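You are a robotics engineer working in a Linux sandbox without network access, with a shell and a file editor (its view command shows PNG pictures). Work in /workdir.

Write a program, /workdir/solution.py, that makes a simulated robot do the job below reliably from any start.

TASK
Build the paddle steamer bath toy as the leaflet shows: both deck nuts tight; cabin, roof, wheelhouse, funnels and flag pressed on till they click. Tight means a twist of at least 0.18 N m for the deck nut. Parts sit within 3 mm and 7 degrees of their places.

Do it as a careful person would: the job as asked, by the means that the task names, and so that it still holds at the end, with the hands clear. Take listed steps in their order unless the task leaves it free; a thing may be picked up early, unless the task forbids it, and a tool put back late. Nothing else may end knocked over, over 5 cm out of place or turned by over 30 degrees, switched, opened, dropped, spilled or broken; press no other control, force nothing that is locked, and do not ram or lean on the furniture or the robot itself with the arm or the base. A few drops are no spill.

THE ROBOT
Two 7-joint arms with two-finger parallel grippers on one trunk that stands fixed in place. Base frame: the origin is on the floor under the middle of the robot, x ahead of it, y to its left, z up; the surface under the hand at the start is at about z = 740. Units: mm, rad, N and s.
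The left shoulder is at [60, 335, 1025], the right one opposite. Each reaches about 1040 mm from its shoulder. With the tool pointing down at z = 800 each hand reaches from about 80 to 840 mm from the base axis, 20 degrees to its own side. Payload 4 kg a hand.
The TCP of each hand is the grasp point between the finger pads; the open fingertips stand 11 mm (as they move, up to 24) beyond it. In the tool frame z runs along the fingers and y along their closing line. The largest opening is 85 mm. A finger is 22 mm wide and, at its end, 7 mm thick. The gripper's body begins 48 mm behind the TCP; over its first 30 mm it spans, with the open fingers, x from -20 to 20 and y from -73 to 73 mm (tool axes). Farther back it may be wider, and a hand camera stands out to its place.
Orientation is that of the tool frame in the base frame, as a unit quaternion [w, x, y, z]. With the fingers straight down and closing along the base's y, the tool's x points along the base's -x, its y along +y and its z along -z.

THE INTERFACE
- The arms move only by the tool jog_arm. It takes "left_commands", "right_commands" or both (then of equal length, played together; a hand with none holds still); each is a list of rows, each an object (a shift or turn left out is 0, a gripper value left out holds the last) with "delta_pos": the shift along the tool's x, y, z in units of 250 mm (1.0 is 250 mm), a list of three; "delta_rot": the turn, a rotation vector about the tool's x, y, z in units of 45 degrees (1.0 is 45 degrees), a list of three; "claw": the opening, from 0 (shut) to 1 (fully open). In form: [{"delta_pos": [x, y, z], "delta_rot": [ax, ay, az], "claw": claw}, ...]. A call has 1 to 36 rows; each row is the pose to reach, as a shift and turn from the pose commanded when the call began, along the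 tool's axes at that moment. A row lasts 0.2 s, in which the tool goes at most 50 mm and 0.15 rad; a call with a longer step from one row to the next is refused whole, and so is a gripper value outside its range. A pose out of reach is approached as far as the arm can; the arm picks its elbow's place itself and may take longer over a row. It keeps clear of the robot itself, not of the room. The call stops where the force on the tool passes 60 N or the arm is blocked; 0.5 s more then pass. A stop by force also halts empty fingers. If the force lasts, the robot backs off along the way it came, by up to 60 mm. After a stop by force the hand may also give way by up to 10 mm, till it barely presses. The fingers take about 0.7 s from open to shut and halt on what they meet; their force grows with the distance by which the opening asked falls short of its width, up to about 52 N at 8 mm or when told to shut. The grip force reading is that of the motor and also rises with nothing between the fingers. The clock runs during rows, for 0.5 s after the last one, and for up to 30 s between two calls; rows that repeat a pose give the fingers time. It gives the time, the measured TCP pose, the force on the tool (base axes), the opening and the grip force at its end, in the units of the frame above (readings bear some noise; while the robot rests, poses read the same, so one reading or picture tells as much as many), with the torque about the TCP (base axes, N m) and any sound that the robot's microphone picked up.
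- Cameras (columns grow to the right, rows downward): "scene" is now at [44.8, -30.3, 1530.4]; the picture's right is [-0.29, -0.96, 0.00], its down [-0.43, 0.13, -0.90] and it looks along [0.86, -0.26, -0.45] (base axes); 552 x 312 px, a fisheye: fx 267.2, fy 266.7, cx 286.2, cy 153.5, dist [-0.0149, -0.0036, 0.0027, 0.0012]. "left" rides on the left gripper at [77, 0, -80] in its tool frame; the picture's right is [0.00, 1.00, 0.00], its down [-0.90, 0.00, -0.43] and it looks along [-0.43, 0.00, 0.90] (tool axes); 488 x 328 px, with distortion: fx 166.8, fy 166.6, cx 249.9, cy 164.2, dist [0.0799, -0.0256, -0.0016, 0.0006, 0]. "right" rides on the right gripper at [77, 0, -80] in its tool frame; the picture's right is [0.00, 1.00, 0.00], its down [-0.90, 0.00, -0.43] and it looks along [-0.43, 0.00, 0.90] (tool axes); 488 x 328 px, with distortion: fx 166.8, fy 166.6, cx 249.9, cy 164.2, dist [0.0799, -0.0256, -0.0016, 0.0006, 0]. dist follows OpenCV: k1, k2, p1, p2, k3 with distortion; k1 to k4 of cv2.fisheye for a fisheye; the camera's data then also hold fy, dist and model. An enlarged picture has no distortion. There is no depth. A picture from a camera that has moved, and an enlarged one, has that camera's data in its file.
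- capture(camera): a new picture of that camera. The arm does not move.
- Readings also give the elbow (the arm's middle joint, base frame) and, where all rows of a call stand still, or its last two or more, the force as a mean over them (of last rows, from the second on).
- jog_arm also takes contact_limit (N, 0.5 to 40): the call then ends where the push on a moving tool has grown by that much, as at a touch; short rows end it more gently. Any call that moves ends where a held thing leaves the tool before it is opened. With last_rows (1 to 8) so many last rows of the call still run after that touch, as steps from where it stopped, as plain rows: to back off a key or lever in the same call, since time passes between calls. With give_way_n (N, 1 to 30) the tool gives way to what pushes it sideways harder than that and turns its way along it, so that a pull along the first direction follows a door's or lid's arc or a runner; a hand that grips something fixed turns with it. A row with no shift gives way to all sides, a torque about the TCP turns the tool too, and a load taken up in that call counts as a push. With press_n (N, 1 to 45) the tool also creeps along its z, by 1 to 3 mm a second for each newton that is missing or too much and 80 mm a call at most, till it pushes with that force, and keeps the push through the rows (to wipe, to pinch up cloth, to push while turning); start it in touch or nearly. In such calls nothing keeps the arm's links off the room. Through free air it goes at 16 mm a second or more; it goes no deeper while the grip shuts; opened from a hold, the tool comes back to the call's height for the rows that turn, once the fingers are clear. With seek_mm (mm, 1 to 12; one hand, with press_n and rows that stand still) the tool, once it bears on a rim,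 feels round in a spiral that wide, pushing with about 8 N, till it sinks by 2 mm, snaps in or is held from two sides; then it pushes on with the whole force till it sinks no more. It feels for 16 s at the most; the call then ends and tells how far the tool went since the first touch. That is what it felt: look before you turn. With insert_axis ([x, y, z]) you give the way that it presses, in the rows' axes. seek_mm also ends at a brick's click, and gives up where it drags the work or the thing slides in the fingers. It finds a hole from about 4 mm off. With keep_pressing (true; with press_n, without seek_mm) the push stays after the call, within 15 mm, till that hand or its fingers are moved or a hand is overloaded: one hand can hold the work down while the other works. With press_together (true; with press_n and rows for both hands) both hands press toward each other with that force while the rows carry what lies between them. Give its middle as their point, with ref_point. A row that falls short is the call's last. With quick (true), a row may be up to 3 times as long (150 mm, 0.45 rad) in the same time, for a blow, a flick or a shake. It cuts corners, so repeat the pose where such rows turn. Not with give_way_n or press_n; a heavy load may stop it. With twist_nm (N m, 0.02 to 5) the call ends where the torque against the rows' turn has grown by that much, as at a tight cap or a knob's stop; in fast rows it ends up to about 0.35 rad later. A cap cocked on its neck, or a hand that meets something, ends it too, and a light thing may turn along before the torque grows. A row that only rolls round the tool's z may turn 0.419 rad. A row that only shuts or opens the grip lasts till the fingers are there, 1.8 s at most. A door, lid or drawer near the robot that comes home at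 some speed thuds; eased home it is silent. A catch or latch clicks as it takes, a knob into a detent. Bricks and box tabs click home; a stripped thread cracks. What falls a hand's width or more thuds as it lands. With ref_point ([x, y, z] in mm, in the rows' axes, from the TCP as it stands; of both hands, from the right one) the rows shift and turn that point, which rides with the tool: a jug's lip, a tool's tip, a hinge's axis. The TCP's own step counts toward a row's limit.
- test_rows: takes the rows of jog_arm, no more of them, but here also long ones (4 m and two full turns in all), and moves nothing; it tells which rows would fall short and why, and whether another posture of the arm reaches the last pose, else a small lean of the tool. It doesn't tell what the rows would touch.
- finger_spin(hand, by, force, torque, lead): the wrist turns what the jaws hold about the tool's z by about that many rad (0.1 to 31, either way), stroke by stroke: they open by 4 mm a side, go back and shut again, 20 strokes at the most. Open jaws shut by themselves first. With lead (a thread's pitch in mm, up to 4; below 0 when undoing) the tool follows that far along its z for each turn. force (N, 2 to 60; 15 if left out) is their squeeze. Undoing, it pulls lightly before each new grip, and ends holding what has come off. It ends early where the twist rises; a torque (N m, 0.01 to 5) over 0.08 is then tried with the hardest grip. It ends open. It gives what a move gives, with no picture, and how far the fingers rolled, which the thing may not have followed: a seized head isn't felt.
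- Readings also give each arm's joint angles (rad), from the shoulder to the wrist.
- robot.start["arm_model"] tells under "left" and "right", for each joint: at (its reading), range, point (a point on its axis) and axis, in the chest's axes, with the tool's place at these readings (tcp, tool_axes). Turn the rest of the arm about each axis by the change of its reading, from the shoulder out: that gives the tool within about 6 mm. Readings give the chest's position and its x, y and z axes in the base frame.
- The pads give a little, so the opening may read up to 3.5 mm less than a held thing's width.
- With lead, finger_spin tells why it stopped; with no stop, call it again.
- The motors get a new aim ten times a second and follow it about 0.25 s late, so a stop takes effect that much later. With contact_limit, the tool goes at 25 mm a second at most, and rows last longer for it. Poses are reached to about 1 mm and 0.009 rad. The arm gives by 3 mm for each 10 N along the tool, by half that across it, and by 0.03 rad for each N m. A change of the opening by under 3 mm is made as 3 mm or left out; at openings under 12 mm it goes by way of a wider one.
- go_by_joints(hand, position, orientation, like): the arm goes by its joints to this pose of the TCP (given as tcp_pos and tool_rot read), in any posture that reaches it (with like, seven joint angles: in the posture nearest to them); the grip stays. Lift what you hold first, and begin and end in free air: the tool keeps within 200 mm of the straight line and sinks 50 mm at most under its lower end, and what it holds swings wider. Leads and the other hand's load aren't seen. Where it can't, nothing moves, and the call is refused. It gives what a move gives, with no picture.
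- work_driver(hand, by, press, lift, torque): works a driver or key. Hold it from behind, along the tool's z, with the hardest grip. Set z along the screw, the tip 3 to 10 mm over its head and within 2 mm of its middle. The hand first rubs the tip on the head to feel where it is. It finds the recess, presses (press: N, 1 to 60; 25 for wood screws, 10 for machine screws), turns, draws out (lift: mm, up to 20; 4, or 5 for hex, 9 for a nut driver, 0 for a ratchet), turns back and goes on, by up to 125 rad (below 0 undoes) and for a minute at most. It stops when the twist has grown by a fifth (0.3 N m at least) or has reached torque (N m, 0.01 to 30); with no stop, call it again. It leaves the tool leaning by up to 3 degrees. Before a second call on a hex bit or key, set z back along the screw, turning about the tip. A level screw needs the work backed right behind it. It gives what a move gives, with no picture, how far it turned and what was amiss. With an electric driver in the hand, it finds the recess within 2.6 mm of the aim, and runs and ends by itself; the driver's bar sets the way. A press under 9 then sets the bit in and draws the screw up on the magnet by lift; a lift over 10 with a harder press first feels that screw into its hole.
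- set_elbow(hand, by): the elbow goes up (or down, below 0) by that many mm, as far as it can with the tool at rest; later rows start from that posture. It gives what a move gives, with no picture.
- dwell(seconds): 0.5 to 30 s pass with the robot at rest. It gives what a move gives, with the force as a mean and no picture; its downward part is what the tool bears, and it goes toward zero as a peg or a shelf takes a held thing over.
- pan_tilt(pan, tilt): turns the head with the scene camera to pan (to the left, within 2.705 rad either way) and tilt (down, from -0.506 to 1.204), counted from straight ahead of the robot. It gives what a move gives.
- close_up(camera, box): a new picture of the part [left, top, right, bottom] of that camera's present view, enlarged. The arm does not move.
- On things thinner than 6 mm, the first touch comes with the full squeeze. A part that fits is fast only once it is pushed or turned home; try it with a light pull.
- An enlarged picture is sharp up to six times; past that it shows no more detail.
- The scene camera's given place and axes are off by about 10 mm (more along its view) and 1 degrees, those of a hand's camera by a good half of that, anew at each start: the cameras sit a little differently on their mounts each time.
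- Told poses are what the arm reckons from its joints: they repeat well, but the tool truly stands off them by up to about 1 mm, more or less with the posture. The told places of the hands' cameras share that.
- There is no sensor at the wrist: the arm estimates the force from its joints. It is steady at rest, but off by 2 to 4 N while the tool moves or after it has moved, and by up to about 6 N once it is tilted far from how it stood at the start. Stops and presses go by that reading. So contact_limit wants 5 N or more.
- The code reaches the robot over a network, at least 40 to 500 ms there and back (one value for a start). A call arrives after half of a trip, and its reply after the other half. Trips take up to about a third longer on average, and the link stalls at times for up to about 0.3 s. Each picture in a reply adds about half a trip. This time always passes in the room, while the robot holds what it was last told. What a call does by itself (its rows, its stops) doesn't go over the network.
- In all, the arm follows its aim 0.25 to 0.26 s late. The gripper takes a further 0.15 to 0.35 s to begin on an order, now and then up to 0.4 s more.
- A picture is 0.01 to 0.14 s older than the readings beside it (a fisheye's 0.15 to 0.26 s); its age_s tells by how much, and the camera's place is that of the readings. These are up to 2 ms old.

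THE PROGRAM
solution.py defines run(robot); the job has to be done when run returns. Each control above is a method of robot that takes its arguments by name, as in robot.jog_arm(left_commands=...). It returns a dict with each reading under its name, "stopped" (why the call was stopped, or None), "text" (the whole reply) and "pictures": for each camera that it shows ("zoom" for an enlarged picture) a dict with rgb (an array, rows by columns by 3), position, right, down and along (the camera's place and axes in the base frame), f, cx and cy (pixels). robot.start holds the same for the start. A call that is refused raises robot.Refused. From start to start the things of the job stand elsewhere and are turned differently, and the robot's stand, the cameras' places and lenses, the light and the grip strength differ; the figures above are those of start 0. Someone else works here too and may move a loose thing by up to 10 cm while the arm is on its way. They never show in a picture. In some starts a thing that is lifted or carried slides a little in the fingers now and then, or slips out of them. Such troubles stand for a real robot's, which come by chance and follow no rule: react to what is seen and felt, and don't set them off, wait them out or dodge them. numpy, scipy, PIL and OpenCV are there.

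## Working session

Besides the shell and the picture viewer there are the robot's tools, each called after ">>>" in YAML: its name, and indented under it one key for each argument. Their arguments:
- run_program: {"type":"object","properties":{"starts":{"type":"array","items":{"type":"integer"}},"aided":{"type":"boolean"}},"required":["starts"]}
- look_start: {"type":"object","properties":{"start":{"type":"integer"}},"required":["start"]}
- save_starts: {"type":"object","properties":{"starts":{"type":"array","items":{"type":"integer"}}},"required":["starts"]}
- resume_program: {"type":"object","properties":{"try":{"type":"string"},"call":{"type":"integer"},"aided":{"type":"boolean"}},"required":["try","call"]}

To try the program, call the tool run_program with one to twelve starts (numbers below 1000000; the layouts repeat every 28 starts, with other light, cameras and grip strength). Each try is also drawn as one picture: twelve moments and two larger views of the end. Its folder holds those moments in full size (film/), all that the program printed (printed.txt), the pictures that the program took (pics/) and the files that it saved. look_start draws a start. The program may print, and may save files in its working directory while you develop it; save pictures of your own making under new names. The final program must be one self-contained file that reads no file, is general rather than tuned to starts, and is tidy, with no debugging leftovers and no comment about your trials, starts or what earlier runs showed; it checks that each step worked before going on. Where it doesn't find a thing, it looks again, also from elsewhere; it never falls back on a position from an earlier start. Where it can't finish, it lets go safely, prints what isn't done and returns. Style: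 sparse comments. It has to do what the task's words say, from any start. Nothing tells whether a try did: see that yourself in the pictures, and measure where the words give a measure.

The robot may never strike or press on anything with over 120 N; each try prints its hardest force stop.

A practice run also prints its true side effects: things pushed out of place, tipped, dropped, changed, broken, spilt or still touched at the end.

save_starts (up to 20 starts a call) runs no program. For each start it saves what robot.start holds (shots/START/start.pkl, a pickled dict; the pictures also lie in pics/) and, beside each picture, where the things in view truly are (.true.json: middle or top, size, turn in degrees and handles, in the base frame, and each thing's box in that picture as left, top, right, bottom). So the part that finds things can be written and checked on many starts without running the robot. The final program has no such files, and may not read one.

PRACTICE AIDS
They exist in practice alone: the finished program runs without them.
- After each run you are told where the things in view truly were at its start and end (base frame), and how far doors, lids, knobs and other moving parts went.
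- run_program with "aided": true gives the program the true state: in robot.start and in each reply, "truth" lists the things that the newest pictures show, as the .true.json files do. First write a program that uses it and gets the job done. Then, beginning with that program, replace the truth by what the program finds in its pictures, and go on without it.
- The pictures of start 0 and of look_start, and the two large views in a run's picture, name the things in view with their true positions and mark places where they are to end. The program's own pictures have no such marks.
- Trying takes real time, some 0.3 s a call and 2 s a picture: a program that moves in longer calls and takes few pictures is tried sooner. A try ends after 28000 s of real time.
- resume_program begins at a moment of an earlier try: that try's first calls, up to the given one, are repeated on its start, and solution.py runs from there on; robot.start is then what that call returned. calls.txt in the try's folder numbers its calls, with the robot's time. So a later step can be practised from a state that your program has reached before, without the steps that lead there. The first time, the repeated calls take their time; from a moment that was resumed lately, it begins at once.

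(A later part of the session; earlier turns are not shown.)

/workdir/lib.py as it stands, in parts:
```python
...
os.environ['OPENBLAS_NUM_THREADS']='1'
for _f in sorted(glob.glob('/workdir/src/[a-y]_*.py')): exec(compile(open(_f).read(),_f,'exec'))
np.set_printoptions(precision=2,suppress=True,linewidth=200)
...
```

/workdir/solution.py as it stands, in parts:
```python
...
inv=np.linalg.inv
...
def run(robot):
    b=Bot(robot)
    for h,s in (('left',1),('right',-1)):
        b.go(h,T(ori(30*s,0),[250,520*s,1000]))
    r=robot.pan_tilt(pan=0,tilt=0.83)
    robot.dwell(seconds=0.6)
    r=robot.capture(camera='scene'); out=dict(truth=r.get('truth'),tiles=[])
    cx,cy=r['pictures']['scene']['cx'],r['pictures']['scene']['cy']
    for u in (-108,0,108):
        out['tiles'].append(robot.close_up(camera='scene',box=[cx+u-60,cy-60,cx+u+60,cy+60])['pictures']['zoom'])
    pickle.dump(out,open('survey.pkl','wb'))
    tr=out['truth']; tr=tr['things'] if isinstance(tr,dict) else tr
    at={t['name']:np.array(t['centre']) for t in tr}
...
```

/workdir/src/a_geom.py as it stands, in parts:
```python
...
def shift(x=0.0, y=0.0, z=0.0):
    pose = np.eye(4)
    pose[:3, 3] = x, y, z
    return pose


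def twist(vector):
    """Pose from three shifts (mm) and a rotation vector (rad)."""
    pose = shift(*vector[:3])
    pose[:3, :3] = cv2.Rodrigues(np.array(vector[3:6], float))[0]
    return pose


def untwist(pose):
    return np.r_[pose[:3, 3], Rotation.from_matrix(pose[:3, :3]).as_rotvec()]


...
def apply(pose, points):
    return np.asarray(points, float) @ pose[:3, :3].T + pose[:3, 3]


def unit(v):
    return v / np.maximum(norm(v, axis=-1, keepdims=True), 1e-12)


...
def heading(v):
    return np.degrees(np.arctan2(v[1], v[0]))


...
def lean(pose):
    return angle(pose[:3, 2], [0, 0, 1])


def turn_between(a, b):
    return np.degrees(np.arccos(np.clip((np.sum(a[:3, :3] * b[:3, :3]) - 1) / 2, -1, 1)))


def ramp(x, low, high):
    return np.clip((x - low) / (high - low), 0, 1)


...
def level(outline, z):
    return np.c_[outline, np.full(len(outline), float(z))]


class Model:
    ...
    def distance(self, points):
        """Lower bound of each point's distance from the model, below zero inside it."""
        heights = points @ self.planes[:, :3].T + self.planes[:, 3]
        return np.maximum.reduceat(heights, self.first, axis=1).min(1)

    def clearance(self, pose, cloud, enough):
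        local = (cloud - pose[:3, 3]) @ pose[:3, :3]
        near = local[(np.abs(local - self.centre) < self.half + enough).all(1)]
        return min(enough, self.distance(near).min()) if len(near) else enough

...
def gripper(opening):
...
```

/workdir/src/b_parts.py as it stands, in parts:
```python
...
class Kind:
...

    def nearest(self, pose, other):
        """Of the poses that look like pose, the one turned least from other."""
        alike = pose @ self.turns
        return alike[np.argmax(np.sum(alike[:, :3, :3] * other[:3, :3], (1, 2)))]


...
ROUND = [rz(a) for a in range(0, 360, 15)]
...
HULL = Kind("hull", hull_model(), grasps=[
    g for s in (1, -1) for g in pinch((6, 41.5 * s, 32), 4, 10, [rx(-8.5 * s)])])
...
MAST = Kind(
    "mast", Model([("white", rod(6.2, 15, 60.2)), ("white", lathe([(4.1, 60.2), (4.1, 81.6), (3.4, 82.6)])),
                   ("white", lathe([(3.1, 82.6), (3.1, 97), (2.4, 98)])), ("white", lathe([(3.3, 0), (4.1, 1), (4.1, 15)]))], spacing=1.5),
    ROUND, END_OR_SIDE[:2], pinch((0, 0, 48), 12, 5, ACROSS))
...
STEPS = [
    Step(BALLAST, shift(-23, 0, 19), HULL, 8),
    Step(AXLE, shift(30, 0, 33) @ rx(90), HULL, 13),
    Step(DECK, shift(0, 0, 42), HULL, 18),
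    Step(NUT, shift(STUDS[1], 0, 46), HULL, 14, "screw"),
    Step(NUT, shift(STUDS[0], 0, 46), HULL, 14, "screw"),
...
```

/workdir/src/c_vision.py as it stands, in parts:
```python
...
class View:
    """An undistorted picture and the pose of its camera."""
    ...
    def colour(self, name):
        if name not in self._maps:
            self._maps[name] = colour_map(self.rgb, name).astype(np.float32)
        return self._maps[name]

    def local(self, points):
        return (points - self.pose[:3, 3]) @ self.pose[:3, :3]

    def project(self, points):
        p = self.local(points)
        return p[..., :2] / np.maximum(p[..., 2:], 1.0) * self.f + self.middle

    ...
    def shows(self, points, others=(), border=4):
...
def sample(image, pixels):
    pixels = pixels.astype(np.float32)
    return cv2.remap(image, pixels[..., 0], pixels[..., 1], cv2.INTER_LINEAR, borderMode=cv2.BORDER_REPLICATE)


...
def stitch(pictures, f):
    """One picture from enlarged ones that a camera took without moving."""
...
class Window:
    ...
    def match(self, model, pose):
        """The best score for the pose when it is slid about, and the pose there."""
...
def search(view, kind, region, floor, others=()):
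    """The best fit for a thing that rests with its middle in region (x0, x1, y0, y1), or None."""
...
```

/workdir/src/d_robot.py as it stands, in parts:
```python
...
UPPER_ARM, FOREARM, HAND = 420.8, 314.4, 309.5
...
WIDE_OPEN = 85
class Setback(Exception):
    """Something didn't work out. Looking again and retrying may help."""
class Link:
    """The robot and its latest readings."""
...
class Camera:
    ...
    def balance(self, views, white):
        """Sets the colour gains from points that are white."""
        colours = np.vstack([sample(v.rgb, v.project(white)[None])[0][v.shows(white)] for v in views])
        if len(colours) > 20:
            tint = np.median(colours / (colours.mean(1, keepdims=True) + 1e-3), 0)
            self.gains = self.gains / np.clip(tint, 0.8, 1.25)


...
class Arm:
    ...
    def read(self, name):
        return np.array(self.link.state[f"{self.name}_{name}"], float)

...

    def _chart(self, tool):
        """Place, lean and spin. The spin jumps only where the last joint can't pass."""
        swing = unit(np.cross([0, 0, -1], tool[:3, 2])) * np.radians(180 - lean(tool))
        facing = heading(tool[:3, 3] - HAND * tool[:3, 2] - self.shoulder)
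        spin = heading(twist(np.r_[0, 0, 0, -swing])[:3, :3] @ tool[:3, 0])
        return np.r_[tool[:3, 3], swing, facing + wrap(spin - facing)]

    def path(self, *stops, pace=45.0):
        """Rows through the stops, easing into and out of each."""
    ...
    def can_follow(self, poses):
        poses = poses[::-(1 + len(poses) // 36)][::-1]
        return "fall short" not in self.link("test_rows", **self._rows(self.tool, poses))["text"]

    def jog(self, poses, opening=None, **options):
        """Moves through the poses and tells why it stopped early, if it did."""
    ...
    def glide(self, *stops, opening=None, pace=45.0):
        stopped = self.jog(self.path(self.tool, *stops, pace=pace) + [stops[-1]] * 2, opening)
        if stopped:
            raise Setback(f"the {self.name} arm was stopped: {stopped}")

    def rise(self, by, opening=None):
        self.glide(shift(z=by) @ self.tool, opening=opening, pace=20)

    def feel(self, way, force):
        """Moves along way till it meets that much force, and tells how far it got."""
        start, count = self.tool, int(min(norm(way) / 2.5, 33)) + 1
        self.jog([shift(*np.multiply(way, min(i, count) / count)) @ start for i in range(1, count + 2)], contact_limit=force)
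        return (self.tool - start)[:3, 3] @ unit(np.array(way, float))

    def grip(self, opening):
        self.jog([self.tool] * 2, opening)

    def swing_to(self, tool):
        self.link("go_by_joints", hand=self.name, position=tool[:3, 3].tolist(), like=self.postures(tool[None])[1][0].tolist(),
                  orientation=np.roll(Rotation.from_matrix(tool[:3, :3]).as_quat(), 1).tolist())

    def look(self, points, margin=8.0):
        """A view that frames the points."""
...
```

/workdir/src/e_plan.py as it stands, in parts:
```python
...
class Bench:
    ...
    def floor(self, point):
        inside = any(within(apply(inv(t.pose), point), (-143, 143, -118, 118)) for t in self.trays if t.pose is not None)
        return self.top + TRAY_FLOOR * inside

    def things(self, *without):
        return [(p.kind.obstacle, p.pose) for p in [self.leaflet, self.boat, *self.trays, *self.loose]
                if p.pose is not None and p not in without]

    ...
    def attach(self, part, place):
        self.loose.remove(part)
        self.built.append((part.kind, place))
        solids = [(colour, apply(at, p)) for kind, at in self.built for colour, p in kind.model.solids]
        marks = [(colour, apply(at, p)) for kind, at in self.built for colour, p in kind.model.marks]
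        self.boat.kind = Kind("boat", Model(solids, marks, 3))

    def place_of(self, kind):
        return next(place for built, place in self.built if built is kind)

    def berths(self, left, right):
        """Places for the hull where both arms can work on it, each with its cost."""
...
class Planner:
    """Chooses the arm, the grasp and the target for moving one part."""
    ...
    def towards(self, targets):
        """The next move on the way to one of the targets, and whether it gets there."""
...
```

```bash
cd /workdir && sed -i '/dev_call\|dev_view/d' src/d_robot.py && cat > src/f_work.py <<'EOF'


# ---------------------------------------------------------------- looking and carrying

GOOD_FIT = 0.4


class Worker:
    def __init__(self, robot):
        self.link = Link(robot)
        self.arms = [Arm(self.link, "left"), Arm(self.link, "right")]
        self.head = Camera(self.link, "scene")
        self.bench = Bench()

    def get_ready(self):
        bench = self.bench
        self.link("pan_tilt", pan=0.0, tilt=0.83)
        for arm in self.arms:
            arm.swing_to(arm.parking)
        picture = self.panorama()
        for _ in range(2):
            self.spot(self.head.view(picture), bench.leaflet)
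            self.head.balance([self.head.view(picture)], self.paper())
        view = self.head.view(picture)
        if not self.spot(view, bench.boat):
            raise Setback("the hull is not in sight")
        seen = Fit(HULL.model, bench.boat.pose, [view], (10, 10, 25, 1.5, 1.5, 1.5), 10, pivot=view.pose).pose
        for arm in self.arms[::-1]:
            self.calibrate(arm)
        guess = shift(*apply(seen, HULL.model.centre) - bench.boat.centre) @ bench.boat.pose
        turn = np.cross(*unit(view.local(np.array([bench.boat.centre, apply(guess, HULL.model.centre)]))))
        guess = view.pose @ twist(np.r_[0, 0, 0, turn]) @ inv(view.pose) @ bench.boat.pose
        seen = Fit(HULL.model, guess, [view], (10, 10, 25, 1, 1, 1.5), 10, pivot=view.pose).pose
        self.head.mount = inv(view.told) @ bench.boat.pose @ inv(seen) @ view.pose
        note("head", self.head.mount, self.head.gains)  # DEV
        self.take_stock(self.head.view(picture))

    def panorama(self):
        lens = self.head.lens
        return stitch([self.head.picture(np.array([lens["cx"] + aside, lens["cy"]]), np.array([60, 60])) for aside in (0, -108, 108)], 1150)

    def paper(self):
        return apply(self.bench.leaflet.pose @ ry(30), list(itertools.product([0], range(-180, 181, 12), range(20, 101, 10))))

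    def calibrate(self, arm):
        """Finds how the hand's camera sits on its mount by viewing the hull from three sides."""
        bench, boat = self.bench, self.bench.boat
        facing = shift(*boat.centre) @ rz(heading(boat.centre - arm.shoulder))
        sights = []
        for spin in (80, 0, -80):
            self.travel(arm, facing @ shift(-95 + abs(spin) / 2, 0, 130) @ ry(-18) @ rz(spin * arm.side) @ rx(180))
            if not spin:
                arm.camera.balance([arm.look(self.paper())], self.paper())
            view = arm.look(boat.corners, 20 if sights else 45)
            if self.spot(view, boat, 150):
                fit = Fit(HULL.model, boat.pose, [view], (10, 10, 25, 2, 2, 2), 14, pivot=view.pose)
                sights.append((view.told, inv(view.pose) @ fit.pose))
        corners = box(-140, 140, -45, 45, 0, 60)

        def misfit(v):
            hull = apply(shift(*v[6:9]) @ rz(v[9]), corners)
            errors = [apply(told @ twist(v) @ seen, corners) - hull for told, seen in sights]
            return np.r_[np.ravel(errors) / 2, v[:6] / [8, 8, 15, 0.02, 0.02, 0.02], v[8] - bench.top]

        v = least_squares(misfit, np.r_[np.zeros(6), boat.pose[:3, 3], heading(boat.pose[:3, 0])], x_scale="jac").x
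        arm.camera.mount, boat.pose = twist(v), shift(*v[6:9]) @ rz(v[9])
        note("mount", arm.name, arm.camera.mount, boat.pose, "rms", 2 * np.sqrt(np.mean(misfit(v)[:-7] ** 2)), arm.camera.gains)  # DEV

    def spot(self, view, part, radius=None):
        """Looks for a part in a view, all over the table or within radius of where it was."""
        bench = self.bench
        region = np.array([bench.front, 1080, -680, 680])
        if radius:
            region = np.repeat(part.centre[:2], 2) + [-radius, radius] * 2
        fit = search(view, part.kind, region, bench.floor if part in bench.loose else lambda _: bench.top, bench.things(part))
        note("spot", part.kind.name, *([fit.score, fit.share, fit.pose] if fit else []))  # DEV
        if fit and fit.score * ramp(fit.share, 0, 0.6) > (GOOD_FIT if part in bench.loose else 0.2):
            part.pose = fit.pose if part.pose is None else part.kind.nearest(fit.pose, part.pose)
            return True
        return False

    def take_stock(self, view):
        bench = self.bench
        strip = level(np.array(list(itertools.product(range(420, 620, 2), range(-400, 401, 40)))), bench.top)
        wood = np.median(sample(view.colour("cream"), view.project(strip).reshape(100, -1, 2)), 1) > 0.5
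        if wood.any():
            bench.front = 410.0 + 2 * np.nonzero(wood)[0].max()
        for part in bench.loose:
            part.pose = None
        for part in [bench.leaflet, *bench.trays, *bench.loose]:
            self.spot(view, part)

    def inspect(self, arm, part):
        """Measures a part and what lies around it from close by."""
        bench = self.bench
        view = arm.look(part.corners, 45)
        for other in [*bench.trays, *bench.loose]:
            if other is not part and other.pose is not None and view.shows(apply(other.pose, other.kind.model.points)).mean() > 0.08:
                fit = Fit(other.kind.model, other.pose, [view], (3, 3, 0.3, 0.1, 0.1, 2), 5, bench.things(other))
                if fit.score > 0.5 and (fit.share > 0.4 or other in bench.trays):
                    other.pose = fit.pose
        if not self.spot(view, part, 40):
            return None
        self.refine(part, [view])
        return view

    def refine(self, part, views):
        """Fits a part both as lying flat and as leaning on something, and keeps what fits clearly better."""
        model, others = part.kind.model, self.bench.things(part)
        flat = Fit(model, part.kind.settled(part.pose, self.bench.floor(part.centre)), views, (4, 4, 0.8, 0.2, 0.2, 5), 3, others)
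        leaning = Fit(model, part.pose, views, (4, 4, 2, 8, 8, 5), 3, others)
        fit = leaning if leaning.score > flat.score + 0.1 else flat
        part.pose = fit.pose
        note("refine", part.kind.name, flat.score, flat.pose, leaning.score, leaning.pose)  # DEV
        return fit.score

    def in_the_clear(self, arm, tool, cloud):
        bodies = [(gripper(int(np.clip(arm.opening, 0, WIDE_OPEN))), tool)]
        if arm.part:
            bodies.append((arm.part.kind.model, tool @ arm.hold))
        return all(apply(pose, model.corners)[:, 2].min() > self.bench.top + 45 and model.clearance(pose, cloud, 15) >= 15
                   for model, pose in bodies)

    def route(self, arm, start, goal):
        """Stops that lead over everything on the table."""
        cloud = self.bench.cloud(arm.part)
        cloud = cloud[cloud[:, 2] > self.bench.top + 28]
        for height in min(start[2, 3], goal[2, 3]) + np.arange(0, 260, 20):
            stops = [arm.within_reach(shift(z=max(0, height - end[2, 3])) @ end) for end in (start, goal)]
            if all(self.in_the_clear(arm, pose, cloud) for pose in arm.path(*stops, pace=25)):
                break
        return [*stops, goal]

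    def travel(self, arm, goal):
        for other in self.arms:
            if other is not arm and goal is not arm.parking:
                self.park(other)
        if norm((goal - arm.tool)[:3, 3]) < 15 and turn_between(goal, arm.tool) < 12:
            return arm.glide(goal)
        stops = self.route(arm, arm.tool, goal)
        if not arm.can_follow(arm.path(arm.tool, *stops)):
            arm.glide(*self.route(arm, arm.tool, arm.drawn_back(arm.tool)))
            arm.swing_to(arm.drawn_back(goal))
            stops = self.route(arm, arm.tool, goal)
        arm.glide(*stops, pace=35 if arm.part else 45)
        if norm((goal - arm.tool)[:3, 3]) > 8 or turn_between(goal, arm.tool) > 4:
            raise Setback(f"the {arm.name} arm fell short")

    def park(self, arm):
        if norm((arm.tool - arm.parking)[:3, 3]) > 30:
            self.travel(arm, arm.parking)

    def pick(self, part, targets):
        """Lifts a part with a grasp that suits one of the targets, or a stop on the way. Returns the move and which it is."""
        view = None
        for _ in range(5):
            move, final = Planner(self.bench, self.arms, part).towards(targets)
            arm, hover = move.arm, shift(z=HOVER) @ part.pose @ move.grasp.tool
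            note("plan", part.kind.name, arm.name, final, move.cost, move.opening, move.release, arm._chart(hover), arm._chart(move.target @ move.grasp.tool))  # DEV
            if view and norm((hover - arm.tool)[:3, 3]) < 15 and turn_between(hover, arm.tool) < 12:
                break
            self.travel(arm, hover)
            view = self.inspect(arm, part)
            if not view:
                raise Setback(f"the {part.kind.name} is not where it was")
        drift = arm.tool @ inv(view.tool)
        arm.glide(drift @ shift(z=-15) @ hover, opening=move.opening)
        arm.feel([0, 0, 15 - HOVER], 7)
        close = arm.look(part.corners)
        self.refine(part, [view, close])
        note("off", inv(close.tool) @ part.pose @ move.grasp.tool)  # DEV
        arm.grip(0)
        slip = untwist(inv(close.tool) @ part.pose @ move.grasp.tool)
        arm.part, arm.hold = part, twist(slip * [1, 0, 1, 0, 1, 0]) @ inv(move.grasp.tool)
        arm.rise(HOVER)
        return move, final

    def weigh_up(self, arm, views):
        """Measures how the part sits in the fingers."""
        tool, model = views[0].tool, arm.part.kind.model
        fit = Fit(model, tool @ arm.hold, views, (1, 1, 0.5, 0.3, 0.5, 0.3), 3, self.bench.things(arm.part), tool @ shift(z=15))
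        note("hold", fit.score, fit.share, fit.change)  # DEV
        arm.hold, arm.part.pose = inv(tool) @ fit.pose, fit.pose

    def let_go(self, arm, opening):
        arm.part.pose = arm.tool @ arm.hold
        arm.grip(opening)
        arm.part = arm.hold = None
        arm.rise(HOVER)
        arm.grip(WIDE_OPEN)

    def put_down(self, move):
        arm, part = move.arm, move.arm.part
        self.travel(arm, shift(z=HOVER) @ move.target @ move.grasp.tool)
        self.weigh_up(arm, [arm.look(apply(arm.tool @ arm.hold, part.kind.model.corners))])
        arm.glide(shift(z=10) @ move.target @ inv(arm.hold), pace=20)
        arm.feel([0, 0, -12], 6)
        self.let_go(arm, move.release)
        if not self.inspect(arm, part):
            raise Setback(f"the {part.kind.name} didn't stay where it was put")
EOF
cat > src/g_build.py <<'EOF'


# ---------------------------------------------------------------- building

class Builder(Worker):
    def berth_hull(self):
        move, _ = self.pick(self.bench.boat, self.bench.berths(*self.arms))
        self.put_down(move)

    def place_now(self, step, views):
        """Measures the boat, then the part that takes the new one, and returns the new one's place."""
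        bench = self.bench
        others = bench.things(bench.boat)
        fit = Fit(bench.boat.kind.model, bench.boat.pose, views, (4, 4, 1.5, 0.3, 0.3, 2), 4, others)
        note("boat", fit.score, fit.share, fit.change, fit.pose)  # DEV
        bench.boat.pose = fit.pose
        others += [(kind.model, fit.pose @ place) for kind, place in bench.built if kind is not step.host]
        host = fit.pose @ bench.place_of(step.host)
        tilt = 1.5 if step.host is MAST else 0.05
        fit = Fit(step.host.model, host, views, (0.3, 0.3, 0.1, tilt, tilt, 0.3), 3, others, host)
        note("host", fit.score, fit.share, fit.change)  # DEV
        return fit.pose @ inv(bench.place_of(step.host)) @ step.place

    def line_up(self, arm, step, turn):
        part, gap = arm.part, 3
        for _ in range(4):
            part.pose = arm.tool @ arm.hold
            boat = apply(self.bench.boat.pose, self.bench.boat.kind.model.points)
            near = boat[norm(boat[:, :2] - part.centre[:2], axis=1) < 75]
            views = [arm.look(np.vstack([part.corners, part.corners - [0, 0, 12]])), arm.look(near)]
            self.weigh_up(arm, views[:1])
            goal = part.kind.matched(self.place_now(step, views) @ turn, part.pose)
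            goal = shift(z=step.entry + gap) @ goal
            error = apply(goal, part.kind.model.corners) - part.corners
            note("error", error.mean(0), np.abs(error).max(0))  # DEV
            if norm(error.mean(0)[:2]) < 0.25 and abs(error.mean(0)[2]) < 2:
                break
            tool = goal @ inv(part.pose) @ arm.tool
            arm.glide(shift(z=12) @ tool, tool, pace=6)
        return step.entry + gap - error.mean(0)[2]

    def install(self, step):
        bench = self.bench
        part = next(p for p in bench.loose if p.kind is step.kind)
        while True:
            seat = bench.boat.pose @ step.place
            move, final = self.pick(part, [(seat @ rz(a), 2 * bool(a) + abs(a) / 180) for a in range(-step.swing, step.swing + 1, 15)])
            if final:
                break
            self.put_down(move)
        arm = move.arm
        self.travel(arm, shift(z=step.entry + 25) @ move.target @ inv(arm.hold))
        depth = self.line_up(arm, step, inv(seat) @ move.target)
        left = depth - arm.feel([0, 0, -depth - 2], 8)
        note("LEFT", step.kind.name, left)  # DEV
        axis = (-arm.tool[2, :3]).tolist()
        if left > step.entry - 2 and step.fastening != "screw":
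            arm.jog([arm.tool] * 3, press_n=10, seek_mm=3, insert_axis=axis)
        if step.fastening == "click":
            arm.jog([arm.tool] * 10, press_n=45, insert_axis=axis)
        if step.fastening == "screw":
            self.link("finger_spin", hand=arm.name, by=25, force=30, torque=0.22, lead=3)
        self.let_go(arm, move.release)
        views = [arm.look(part.corners, 40)]
        seat = self.place_now(step, views)
        fit = Fit(part.kind.model, part.pose, views, (1, 1, 3, 1, 1, 5), 4, bench.things(part))
        note("RESULT", step.kind.name, fit.score, fit.share, inv(seat) @ fit.pose)  # DEV
        bench.attach(part, step.place)


def run(robot):
    builder = Builder(robot)
    builder.get_ready()
    builder.berth_hull()
    for step in STEPS:
        builder.install(step)
EOF
python3 - <<'EOF'
p='/workdir/src/b_parts.py'; s=open(p).read()
s=s.replace('''    def nearest(self''','''    def settled(self, pose, floor):
        """The resting pose closest to pose."""
        ups = np.vstack([(rest @ self.turns)[:, 2, :3] for rest in self.rests]) @ pose[:3, :3].T
        up, centre = ups[np.argmax(ups[:, 2])], apply(pose, self.model.centre)
        pose = twist(np.r_[centre, unit(np.cross(up, [0, 0, 1])) * np.arccos(min(up[2], 1))]) @ shift(*-centre) @ pose
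        return shift(z=floor - apply(pose, self.model.corners)[:, 2].min()) @ pose

    def matched(self, pose, other):
        """Like nearest, but a round part is spun to match exactly."""
        pose = self.nearest(pose, other)
        return pose @ rz(heading((inv(pose) @ other)[:3, 0])) if len(self.turns) >= len(ROUND) else pose

    def nearest(self''')
open(p,'w').write(s)
p='/workdir/src/d_robot.py'; s=open(p).read()
s=s.replace('''    def _chart(self''','''    def within_reach(self, tool):
        wrist = tool[:3, 3] - HAND * tool[:3, 2] - self.shoulder
        excess = max(0, norm(wrist[:2]) - np.sqrt(max(731.7 ** 2 - wrist[2] ** 2, 0)))
        return shift(*-excess * unit(wrist[:2])) @ tool

    def drawn_back(self, tool):
        """The same attitude, high up and at an easy distance."""
        wrist = tool[:3, 3] - HAND * tool[:3, 2] - self.shoulder
        return shift(*unit(wrist[:2]) * min(0, 430 - norm(wrist[:2])), 1020 - tool[2, 3]) @ tool

    def _chart(self''')
open(p,'w').write(s)
EOF
cat > src/z_dev.py <<'EOF'


import pickle as _pickle, re as _re, traceback as _tb, time as _time, sys as _sys
_LOG = dict(fits=[], n=0, t=0.0, states=[])
def _fmt(x):
    if isinstance(x, np.ndarray) and x.shape == (4, 4):
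        e = Rotation.from_matrix(x[:3, :3]).as_rotvec(degrees=True) if turn_between(x, np.eye(4)) < 15 else [heading(x[:3, 0]), lean(x), heading(x[:3, 2])]
        return "<%.1f %.1f %.1f %s %.1f %.1f %.1f>" % (*x[:3, 3], "r" if turn_between(x, np.eye(4)) < 15 else "h", *e)
    if isinstance(x, (np.ndarray, list, tuple)): return "[" + " ".join(_fmt(v) for v in x) + "]"
    if isinstance(x, (float, np.floating)): return "%.2f" % x if abs(x) < 20 else "%.1f" % x
    return str(x)
def note(*a): print("#", *map(_fmt, a), flush=True)
_call = Link.__call__
def _dev_call(self, control, **a):
    r = _call(self, control, **a); _LOG["calls"] = _LOG.get("calls", 0) + 1
    if control == "close_up":
        r["pictures"]["zoom"]["index"] = _LOG["n"]; _LOG["n"] += 1; return r
    h = a.get("hand") or ("left" if "left_commands" in a else "right")
    text = " | ".join(l for l in r["text"].split("\n") if l.strip() and not _re.match(r"(time|left_|right_|chest|head pan|truth)", l))
    if control == "test_rows":
        if "fall short" in text: print("   test", text[:400])
        return r
    print("   c%d t%.0f" % (_LOG["calls"], r["time"]), control[:6], h[0], _fmt([f"{k}={_fmt(v)}" for k, v in a.items() if "commands" not in k and k not in ("hand", "position", "orientation", "like")]),
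          _fmt(r[h + "_tcp_pos"]), "F", r[h + "_wrist_force"], "Tz", r[h + "_ft_torque"][2], "o", r[h + "_opening"], r[h + "_gripper_force"], "q", np.round(r[h + "_joint angles"], 1).tolist(), text[:420], flush=True)
    return r
Link.__call__ = _dev_call
_view = View.__init__
def _dev_view(self, picture, mount=np.eye(4), gains=1.0):
    _view(self, picture, mount, gains); self.src = (picture.get("index"), mount, gains)
View.__init__ = _dev_view
_fit = Fit.__init__
def _dev_fit(self, model, guess, views, slack, reach=6.0, others=(), pivot=None):
    _fit(self, model, guess, views, slack, reach, others, pivot)
    _LOG["fits"].append(dict(by=_sys._getframe(1).f_code.co_name, call=_LOG.get("calls"), model=model.__dict__, guess=guess, slack=slack, reach=reach, pivot=pivot, pose=self.pose, score=self.score, share=self.share,
                             others=[(m.__dict__, p) for m, p in others], views=[(*v.src, [(m.__dict__, p) for m, p in v.blockers]) for v in views]))
Fit.__init__ = _dev_fit
_run = run
def run(robot):
    try: _run(robot)
    except Exception: print(_tb.format_exc())
    finally:
        _pickle.dump(_LOG, open("log.pkl", "wb")); print("cpu", round(_time.process_time())); print((" " * 60 + "\n") * 60 + ".")
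EOF
cat > build.py <<'EOF'
import glob,sys,re
dev=len(sys.argv)<2 or sys.argv[1]!='final'
s=''.join(open(f).read() for f in sorted(glob.glob('/workdir/src/[a-y]_*.py')))
if dev:
    for f in sys.argv[1:]: s+='\n'+open(f).read()
    s+=open('/workdir/src/z_dev.py').read()
else: s=re.sub(r'.*# DEV\n','',s)
open('/workdir/solution.py','w').write(s); compile(s,'solution.py','exec'); print(len(s.split('\n')),'lines')
EOF
cat > exp/e1.py <<'EOF'
def run(robot):
    builder = Builder(robot)
    builder.get_ready()
    builder.berth_hull()
    for step in STEPS[:4]:
        builder.install(step)
EOF
python3 build.py exp/e1.py
```

```text
1384 lines
```

>>> run_program:
  starts: [35,38]

```text
start 35: the program ran to its end; ended at 20 s after 6 calls; force stops 0; side effects: none; picture: runs/012_start35/film.png
truly, at the start (base frame, mm): steamer hull middle [676.0, 31.0, 770.0], turned 178.0 degrees; ballast block middle [583.0, 174.0, 753.0], turned 72.0 degrees; paddle wheel axle middle [728.0, 278.0, 773.0], turned -87.0 degrees; steamer deck middle [676.0, 387.0, 754.0], turned 3.0 degrees; steamer mast middle [725.0, -398.0, 793.0], turned -90.0 degrees; lookout basket middle [590.0, -311.0, 751.0], turned 160.0 degrees; steamer rudder middle [598.0, -396.0, 771.0], turned 0.0 degrees; deck nut middle [577.0, -228.0, 752.0], turned -90.0 degrees; deck nut middle [582.0, -145.0, 748.0], turned 34.0 degrees; steamer cabin middle [788.0, -258.0, 762.0], turned -90.0 degrees; cabin roof middle [705.0, -258.0, 754.0], turned -90.0 degrees; steamer wheelhouse middle [793.0, -370.0, 757.0], turned -90.0 degrees; steamer funnel middle [674.0, -368.0, 755.0], turned 65.0 degrees; steamer funnel middle [625.0, -207.0, 755.0], turned 88.0 degrees; mast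 flag middle [642.0, -152.0, 744.0], turned 89.0 degrees; green toy tray middle [685.0, -310.0, 760.0], turned -90.0 degrees
truly, at the end (base frame, mm): steamer hull middle [676.0, 31.0, 770.0], turned 178.0 degrees; ballast block middle [583.0, 174.0, 753.0], turned 72.0 degrees; paddle wheel axle middle [728.0, 278.0, 773.0], turned -87.0 degrees; steamer deck middle [676.0, 387.0, 754.0], turned 3.0 degrees; steamer mast middle [725.0, -398.0, 793.0], turned -90.0 degrees; lookout basket middle [590.0, -311.0, 751.0], turned 160.0 degrees; steamer rudder middle [598.0, -396.0, 771.0], turned 0.0 degrees; deck nut middle [577.0, -228.0, 752.0], turned -90.0 degrees; deck nut middle [582.0, -145.0, 748.0], turned 34.0 degrees; steamer cabin middle [788.0, -258.0, 762.0], turned -90.0 degrees; cabin roof middle [705.0, -258.0, 754.0], turned -90.0 degrees; steamer wheelhouse middle [793.0, -370.0, 757.0], turned -90.0 degrees; steamer funnel middle [674.0, -368.0, 755.0], turned 65.0 degrees; steamer funnel middle [625.0, -207.0, 755.0], turned 88.0 degrees; mast flag middle [642.0, -152.0, 744.0], turned 89.0 degrees
                                                         
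                                                            
                                                            
                                                            
                                                            
                                                            
                                                            
                                                            
                                                            
                                                            
                                                            
                                                            
                                                            
                                                            
                                                            
                                                            
                                                            
                                                            
                                                            
                                                            
                                                            
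                                                            
                                                            
                                                            
                                                            
                                                            
                                                            
                                                            
                                                            
                                                            
                                                            
                                                            
                                                            
                                                            
                                                            
                                                            
                                                            
                                                            
                                                            
                                                            
                                                            
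.

start 38: the program ran to its end; ended at 19 s after 6 calls; force stops 0; side effects: none; picture: runs/012_start38/film.png
truly, at the start (base frame, mm): steamer hull middle [702.0, -10.0, 770.0], turned -92.0 degrees; ballast block middle [572.0, 209.0, 757.0], turned 89.0 degrees; paddle wheel axle middle [731.0, 236.0, 773.0], turned -85.0 degrees; steamer deck middle [676.0, 343.0, 754.0], turned 5.0 degrees; steamer mast middle [725.0, -448.0, 793.0], turned -90.0 degrees; lookout basket middle [591.0, -313.0, 751.0], turned 180.0 degrees; steamer rudder middle [596.0, -378.0, 749.0], turned -117.0 degrees; deck nut middle [665.0, -453.0, 752.0], turned -133.0 degrees; deck nut middle [576.0, -259.0, 752.0], turned -108.0 degrees; steamer cabin middle [788.0, -308.0, 762.0], turned -90.0 degrees; cabin roof middle [705.0, -308.0, 754.0], turned -90.0 degrees; steamer wheelhouse middle [781.0, -395.0, 757.0], turned 147.0 degrees; steamer funnel middle [640.0, -206.0, 751.0], turned 146.0 degrees; steamer funnel middle [635.0, -334.0, 766.0], turned -90.0 degrees; mast flag middle [650.0, -390.0, 755.0], turned 0.0 degrees; green toy tray middle [685.0, -360.0, 760.0], turned -90.0 degrees
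truly, at the end (base frame, mm): steamer hull middle [702.0, -10.0, 770.0], turned -92.0 degrees; ballast block middle [572.0, 209.0, 757.0], turned 89.0 degrees; paddle wheel axle middle [731.0, 236.0, 773.0], turned -85.0 degrees; steamer deck middle [676.0, 343.0, 754.0], turned 5.0 degrees; steamer mast middle [725.0, -448.0, 793.0], turned -90.0 degrees; lookout basket middle [591.0, -313.0, 751.0], turned 180.0 degrees; steamer rudder middle [596.0, -378.0, 749.0], turned -117.0 degrees; deck nut middle [665.0, -453.0, 752.0], turned -133.0 degrees; deck nut middle [576.0, -259.0, 752.0], turned -108.0 degrees; steamer cabin middle [788.0, -308.0, 762.0], turned -90.0 degrees; cabin roof middle [705.0, -308.0, 754.0], turned -90.0 degrees; steamer wheelhouse middle [781.0, -395.0, 757.0], turned 147.0 degrees; steamer funnel middle [640.0, -206.0, 751.0], turned 146.0 degrees; steamer funnel middle [635.0, -334.0, 766.0], turned -90.0 degrees; mast flag middle [650.0, -390.0, 755.0], turned 0.0 degrees
                                                         
                                                            
                                                            
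                                                            
                                                            
                                                            
                                                            
                                                            
                                                            
                                                            
                                                            
                                                            
                                                            
                                                            
                                                            
                                                            
                                                            
                                                            
                                                            
                                                            
                                                            
                                                            
                                                            
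                                                            
                                                            
                                                            
                                                            
                                                            
                                                            
                                                            
                                                            
                                                            
                                                            
                                                            
                                                            
                                                            
                                                            
                                                            
                                                            
                                                            
                                                            
.
```

```bash
cd /workdir && grep -v '^ *$' runs/012_start35/printed.txt | cut -c1-250 | tail -22; python3 - <<'EOF'
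p='/workdir/src/z_dev.py'; s=open(p).read()
s=s.replace('def _fmt(x):','''_out = open("log.txt", "w"); _print = print
def _log(*a, **k): _print(*a, file=_out, flush=True)
def print(*a): _print(*a); _log("!!", *a)
def _fmt(x):''',1)
s=s.replace('def note(*a): print(','def note(*a): _log(').replace('print("   test"','_log("   test"').replace('    print("   c%d','    _log("   c%d')
s=s.replace("    except Exception: print(_tb.format_exc())","    except Exception: _log(_tb.format_exc()); raise")
s=s.replace('''print("cpu", round(_time.process_time())); print((" " * 60 + "\\n") * 60 + ".")''','''_log("cpu", round(_time.process_time()))''')
open(p,'w').write(s)
EOF
```

```text
   c1 t1 pan_ti r [pan=0.00 tilt=0.83] [532.1 -331.6 990.0] F [0.0, 0.0, 0.1] Tz 0.01 o 85.1 0.0 q [-0.6, 0.7, -1.1, 1.5, 0.6, 1.4, 2.6] 
   c2 t10 go_by_ l [] [249.7 520.4 999.8] F [-0.1, -0.7, -0.9] Tz 0.03 o 85.1 0.0 q [-2.2, 0.3, -1.7, 2.0, 0.3, 1.2, -0.1] 
   c3 t19 go_by_ r [] [250.1 -520.0 999.9] F [-1.0, 0.8, 0.3] Tz 0.1 o 85.1 0.1 q [-2.2, 0.3, -1.7, 2.0, 0.3, 1.2, -0.1] 
# spot leaflet 0.18 1.00 <548.2 431.6 740.4 r 0.5 0.3 3.3>
Traceback (most recent call last):
  File "solution.py", line 1380, in run
    try: _run(robot)
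         ~~~~^^^^^^^
  File "solution.py", line 1338, in run
    builder.get_ready()
    ~~~~~~~~~~~~~~~~~^^
  File "solution.py", line 1081, in get_ready
    self.head.balance([self.head.view(picture)], self.paper())
                                                 ~~~~~~~~~~^^
  File "solution.py", line 1101, in paper
    return apply(self.bench.leaflet.pose @ ry(30), list(itertools.product([0], range(-180, 181, 12), range(20, 101, 10))))
                 ~~~~~~~~~~~~~~~~~~~~~~~~^~~~~~~~
ValueError: matmul: Input operand 0 does not have enough dimensions (has 0, gufunc core with signature (n?,k),(k,m?)->(n?,m?) requires 1)
cpu 2
.
```

```bash
cd /workdir && ls && wc -l src/*.py && cat build.py && cat src/a_geom.py
```

```text
an1.py
build.py
cal1.pkl
cal1.py
cal2.py
cal3.pkl
cal3.py
cal4.py
exp
lib.py
mos.py
pics
rect.py
runs
shape.json
shapes.py
shots
showlog.py
solution.py
src
start0
t_survey.py
tab.py
  212 src/a_geom.py
  199 src/b_parts.py
  279 src/c_vision.py
  188 src/d_robot.py
  180 src/e_plan.py
  200 src/f_work.py
   76 src/g_build.py
   45 src/z_dev.py
 1379 total
import glob,sys,re
dev=len(sys.argv)<2 or sys.argv[1]!='final'
s=''.join(open(f).read() for f in sorted(glob.glob('/workdir/src/[a-y]_*.py')))
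if dev:
    for f in sys.argv[1:]: s+='\n'+open(f).read()
    s+=open('/workdir/src/z_dev.py').read()
else: s=re.sub(r'.*# DEV\n','',s)
open('/workdir/solution.py','w').write(s); compile(s,'solution.py','exec'); print(len(s.split('\n')),'lines')
"""Builds the paddle steamer bath toy with two arms.

Every part has a model made of convex solids. The models serve to find the parts in the
pictures, to measure them on the table and in the fingers, and to plan clear grasps.
"""
import collections
import functools
import itertools

import cv2
import numpy as np
from scipy.optimize import least_squares
from scipy.spatial import ConvexHull, KDTree
from scipy.spatial.transform import Rotation

inv = np.linalg.inv
norm = np.linalg.norm


# ---------------------------------------------------------------- poses

def shift(x=0.0, y=0.0, z=0.0):
    pose = np.eye(4)
    pose[:3, 3] = x, y, z
    return pose


def twist(vector):
    """Pose from three shifts (mm) and a rotation vector (rad)."""
    pose = shift(*vector[:3])
    pose[:3, :3] = cv2.Rodrigues(np.array(vector[3:6], float))[0]
    return pose


def untwist(pose):
    return np.r_[pose[:3, 3], Rotation.from_matrix(pose[:3, :3]).as_rotvec()]


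def rx(degrees):
    return twist([0, 0, 0, np.radians(degrees), 0, 0])


def ry(degrees):
    return twist([0, 0, 0, 0, np.radians(degrees), 0])


def rz(degrees):
    return twist([0, 0, 0, 0, 0, np.radians(degrees)])


def apply(pose, points):
    return np.asarray(points, float) @ pose[:3, :3].T + pose[:3, 3]


def unit(v):
    return v / np.maximum(norm(v, axis=-1, keepdims=True), 1e-12)


def wrap(degrees):
    return (degrees + 180) % 360 - 180


def heading(v):
    return np.degrees(np.arctan2(v[1], v[0]))


def angle(a, b):
    return np.degrees(np.arccos(np.clip(np.dot(a, b), -1, 1)))


def lean(pose):
    return angle(pose[:3, 2], [0, 0, 1])


def turn_between(a, b):
    return np.degrees(np.arccos(np.clip((np.sum(a[:3, :3] * b[:3, :3]) - 1) / 2, -1, 1)))


def ramp(x, low, high):
    return np.clip((x - low) / (high - low), 0, 1)


# ---------------------------------------------------------------- models

def box(x0, x1, y0, y1, z0, z1, bevel=0.0):
    corners = np.array(list(itertools.product((x0, x1), (y0, y1), (z0, z1))), float)
    if not bevel:
        return corners
    inward = np.sign(corners.mean(0) - corners) * bevel
    return np.vstack([corners + inward * (1 - axis) for axis in np.eye(3)])


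def ring(radius, z, x=0.0, y=0.0, sides=28):
    a = np.arange(sides) * 2 * np.pi / sides
    return np.c_[x + radius * np.cos(a), y + radius * np.sin(a), np.full(sides, float(z))]


def lathe(profile, x=0.0, y=0.0):
    return np.vstack([ring(radius, z, x, y) for radius, z in profile])


def rod(radius, z0, z1, x=0.0, y=0.0):
    return lathe([(radius, z0), (radius, z1)], x, y)


def level(outline, z):
    return np.c_[outline, np.full(len(outline), float(z))]


class Model:
    """Convex solids, each (colour, corners), and marks, each (colour, loop).

    A mark is the rim of a hole or a patch. It runs anticlockwise as seen from outside,
    and its colour is the one around it. A solid without a colour is not looked for in pictures.
    """

    def __init__(self, solids, marks=(), spacing=2.0):
        self.solids = solids
        self.marks = marks
        self.corners = np.vstack([points for _, points in solids])
        hulls = [ConvexHull(points) for _, points in solids]
        planes = [h.equations[np.unique(h.equations.round(4) + 0.0, axis=0, return_index=True)[1]] for h in hulls]
        self.planes = np.vstack(planes)
        self.first = np.cumsum([0] + [len(p) for p in planes[:-1]])
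        self.centre, self.half = (self.corners.min(0) + self.corners.max(0)) / 2, np.ptp(self.corners, axis=0) / 2
        self.radius = norm(self.corners - self.centre, axis=1).max()
        self._sample_edges(hulls, spacing)
        self.cloud = self._sample_faces(hulls, max(3.0, spacing))

    def _sample_edges(self, hulls, spacing):
        edges = []
        for (colour, points), hull in zip(self.solids, hulls):
            normals = hull.equations[:, :3]
            for i, k in zip(*np.nonzero(hull.neighbors > np.arange(len(normals))[:, None])):
                j = hull.neighbors[i, k]
                if normals[i] @ normals[j] < 0.9995:
                    edges.append((*points[np.delete(hull.simplices[i], k)], normals[i], normals[j], colour, False))
        for colour, loop in self.marks:
            normal = unit(np.cross(loop[1] - loop[0], loop[2] - loop[1]))
            for a, b in zip(loop, np.roll(loop, -1, 0)):
                edges.append((a, b, normal, unit(np.cross(normal, b - a)), colour, True))
        a, b, n1, n2, colour, mark = map(np.array, zip(*edges))
        count = np.maximum(1, np.round(norm(b - a, axis=1) / spacing)).astype(int)
        i = np.repeat(np.arange(len(a)), count)
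        points = a[i] + (b - a)[i] * np.concatenate([(np.arange(n) + 0.5) / n for n in count])[:, None]
        exposed = np.ones(len(i), bool)
        for n, other in ((n1[i], n2[i]), (n2[i], n1[i])):
            inward = unit(n * np.sum(n * other, 1, keepdims=True) - other)
            exposed &= self.distance(points + 0.3 * inward + 0.05 * n) > 0.01
        keep = (exposed | mark[i]) & np.array([c is not None for c in colour])[i]
        i = i[keep]
        self.points, self.tangents = points[keep], unit(b - a)[i]
        self.n1, self.n2, self.colours, self.is_mark = n1[i], n2[i], colour[i], mark[i]
        self.sharp = np.sum(self.n1 * self.n2, 1) < 0.5

    def _sample_faces(self, hulls, spacing):
        cloud = [self.corners]
        for hull in hulls:
            for a, b, c in hull.points[hull.simplices]:
                u, v = np.meshgrid(np.linspace(0, 1, 2 + int(norm(b - a) / spacing)),
                                   np.linspace(0, 1, 2 + int(norm(c - a) / spacing)))
                inside = u + v <= 1.001
                cloud.append(a + np.outer(u[inside], b - a) + np.outer(v[inside], c - a))
        cloud = np.vstack(cloud)
        return cloud[np.unique(np.round(cloud / spacing), axis=0, return_index=True)[1]]

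    def distance(self, points):
        """Lower bound of each point's distance from the model, below zero inside it."""
        heights = points @ self.planes[:, :3].T + self.planes[:, 3]
        return np.maximum.reduceat(heights, self.first, axis=1).min(1)

    def clearance(self, pose, cloud, enough):
        local = (cloud - pose[:3, 3]) @ pose[:3, :3]
        near = local[(np.abs(local - self.centre) < self.half + enough).all(1)]
        return min(enough, self.distance(near).min()) if len(near) else enough

    def hides(self, points, eye, grow=-0.03):
        heights = points @ self.planes[:, :3].T + self.planes[:, 3] - grow
        rates = (eye - points) @ self.planes[:, :3].T + 1e-9
        t = -heights / rates
        enter = np.maximum.reduceat(np.where(rates < 0, t, 0), self.first, axis=1)
        leave = np.minimum.reduceat(np.where(rates > 0, t, 1), self.first, axis=1)
        return (np.maximum(enter, 0) < np.minimum(leave, 1)).any(1)

    def edges_seen(self, eye, most=1500):
        """Indices of the edge samples seen from eye, and which of them are outlines."""
        sight = unit(eye - self.points)
        d1, d2 = np.sum(sight * self.n1, 1), np.sum(sight * self.n2, 1)
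        outline = (d1 * d2 < 0) & ~self.is_mark
        crease = np.where(self.is_mark, d1 > 0.15, self.sharp & (np.minimum(d1, d2) > 0.15))
        i = np.nonzero(outline | crease)[0]
        i = i[::1 + len(i) // most]
        i = i[~self.hides(self.points[i], eye)]
        return i, outline[i] | self.is_mark[i]


def tip(opening):
    """How far the fingertips stand beyond the TCP."""
    return np.sqrt(57 ** 2 - (opening / 2 - 6) ** 2) - 33


@functools.lru_cache(None)
def gripper(opening):
    y, z = opening / 2, tip(opening)
    finger = [box(-11, 11, y, y + 7, z - 37.5, z), box(-9, 9, y + 1, y + 13.5, z - 42, z - 6),
              box(-14, 14, y + 1, y + 32, z - 62, z - 42),
              np.vstack([box(-14, 14, y + 18, y + 32, z - 55, z - 43), box(-14, 14, 48 + y / 5, 64 + y / 5, -85, -62)]),
              np.vstack([box(-20, 20, y + 1, y + 15, z - 48, z - 36), box(-20, 20, 5, 22, -80, -70)])]
    body = [np.vstack([box(-20, 20, -25, 25, -80, -62), box(-24, 24, -44, 44, -100, -82)]), rod(40, -140, -93),
            rod(47, -350, -138), box(-58, -33, -22, 22, -122, -77), box(35, 102, -17, 17, -120, -82),
            box(35, 88, -48, 48, -168, -133)]
    return Model([(None, p) for p in finger + [p * [1, -1, 1] for p in finger] + body], spacing=12)
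```

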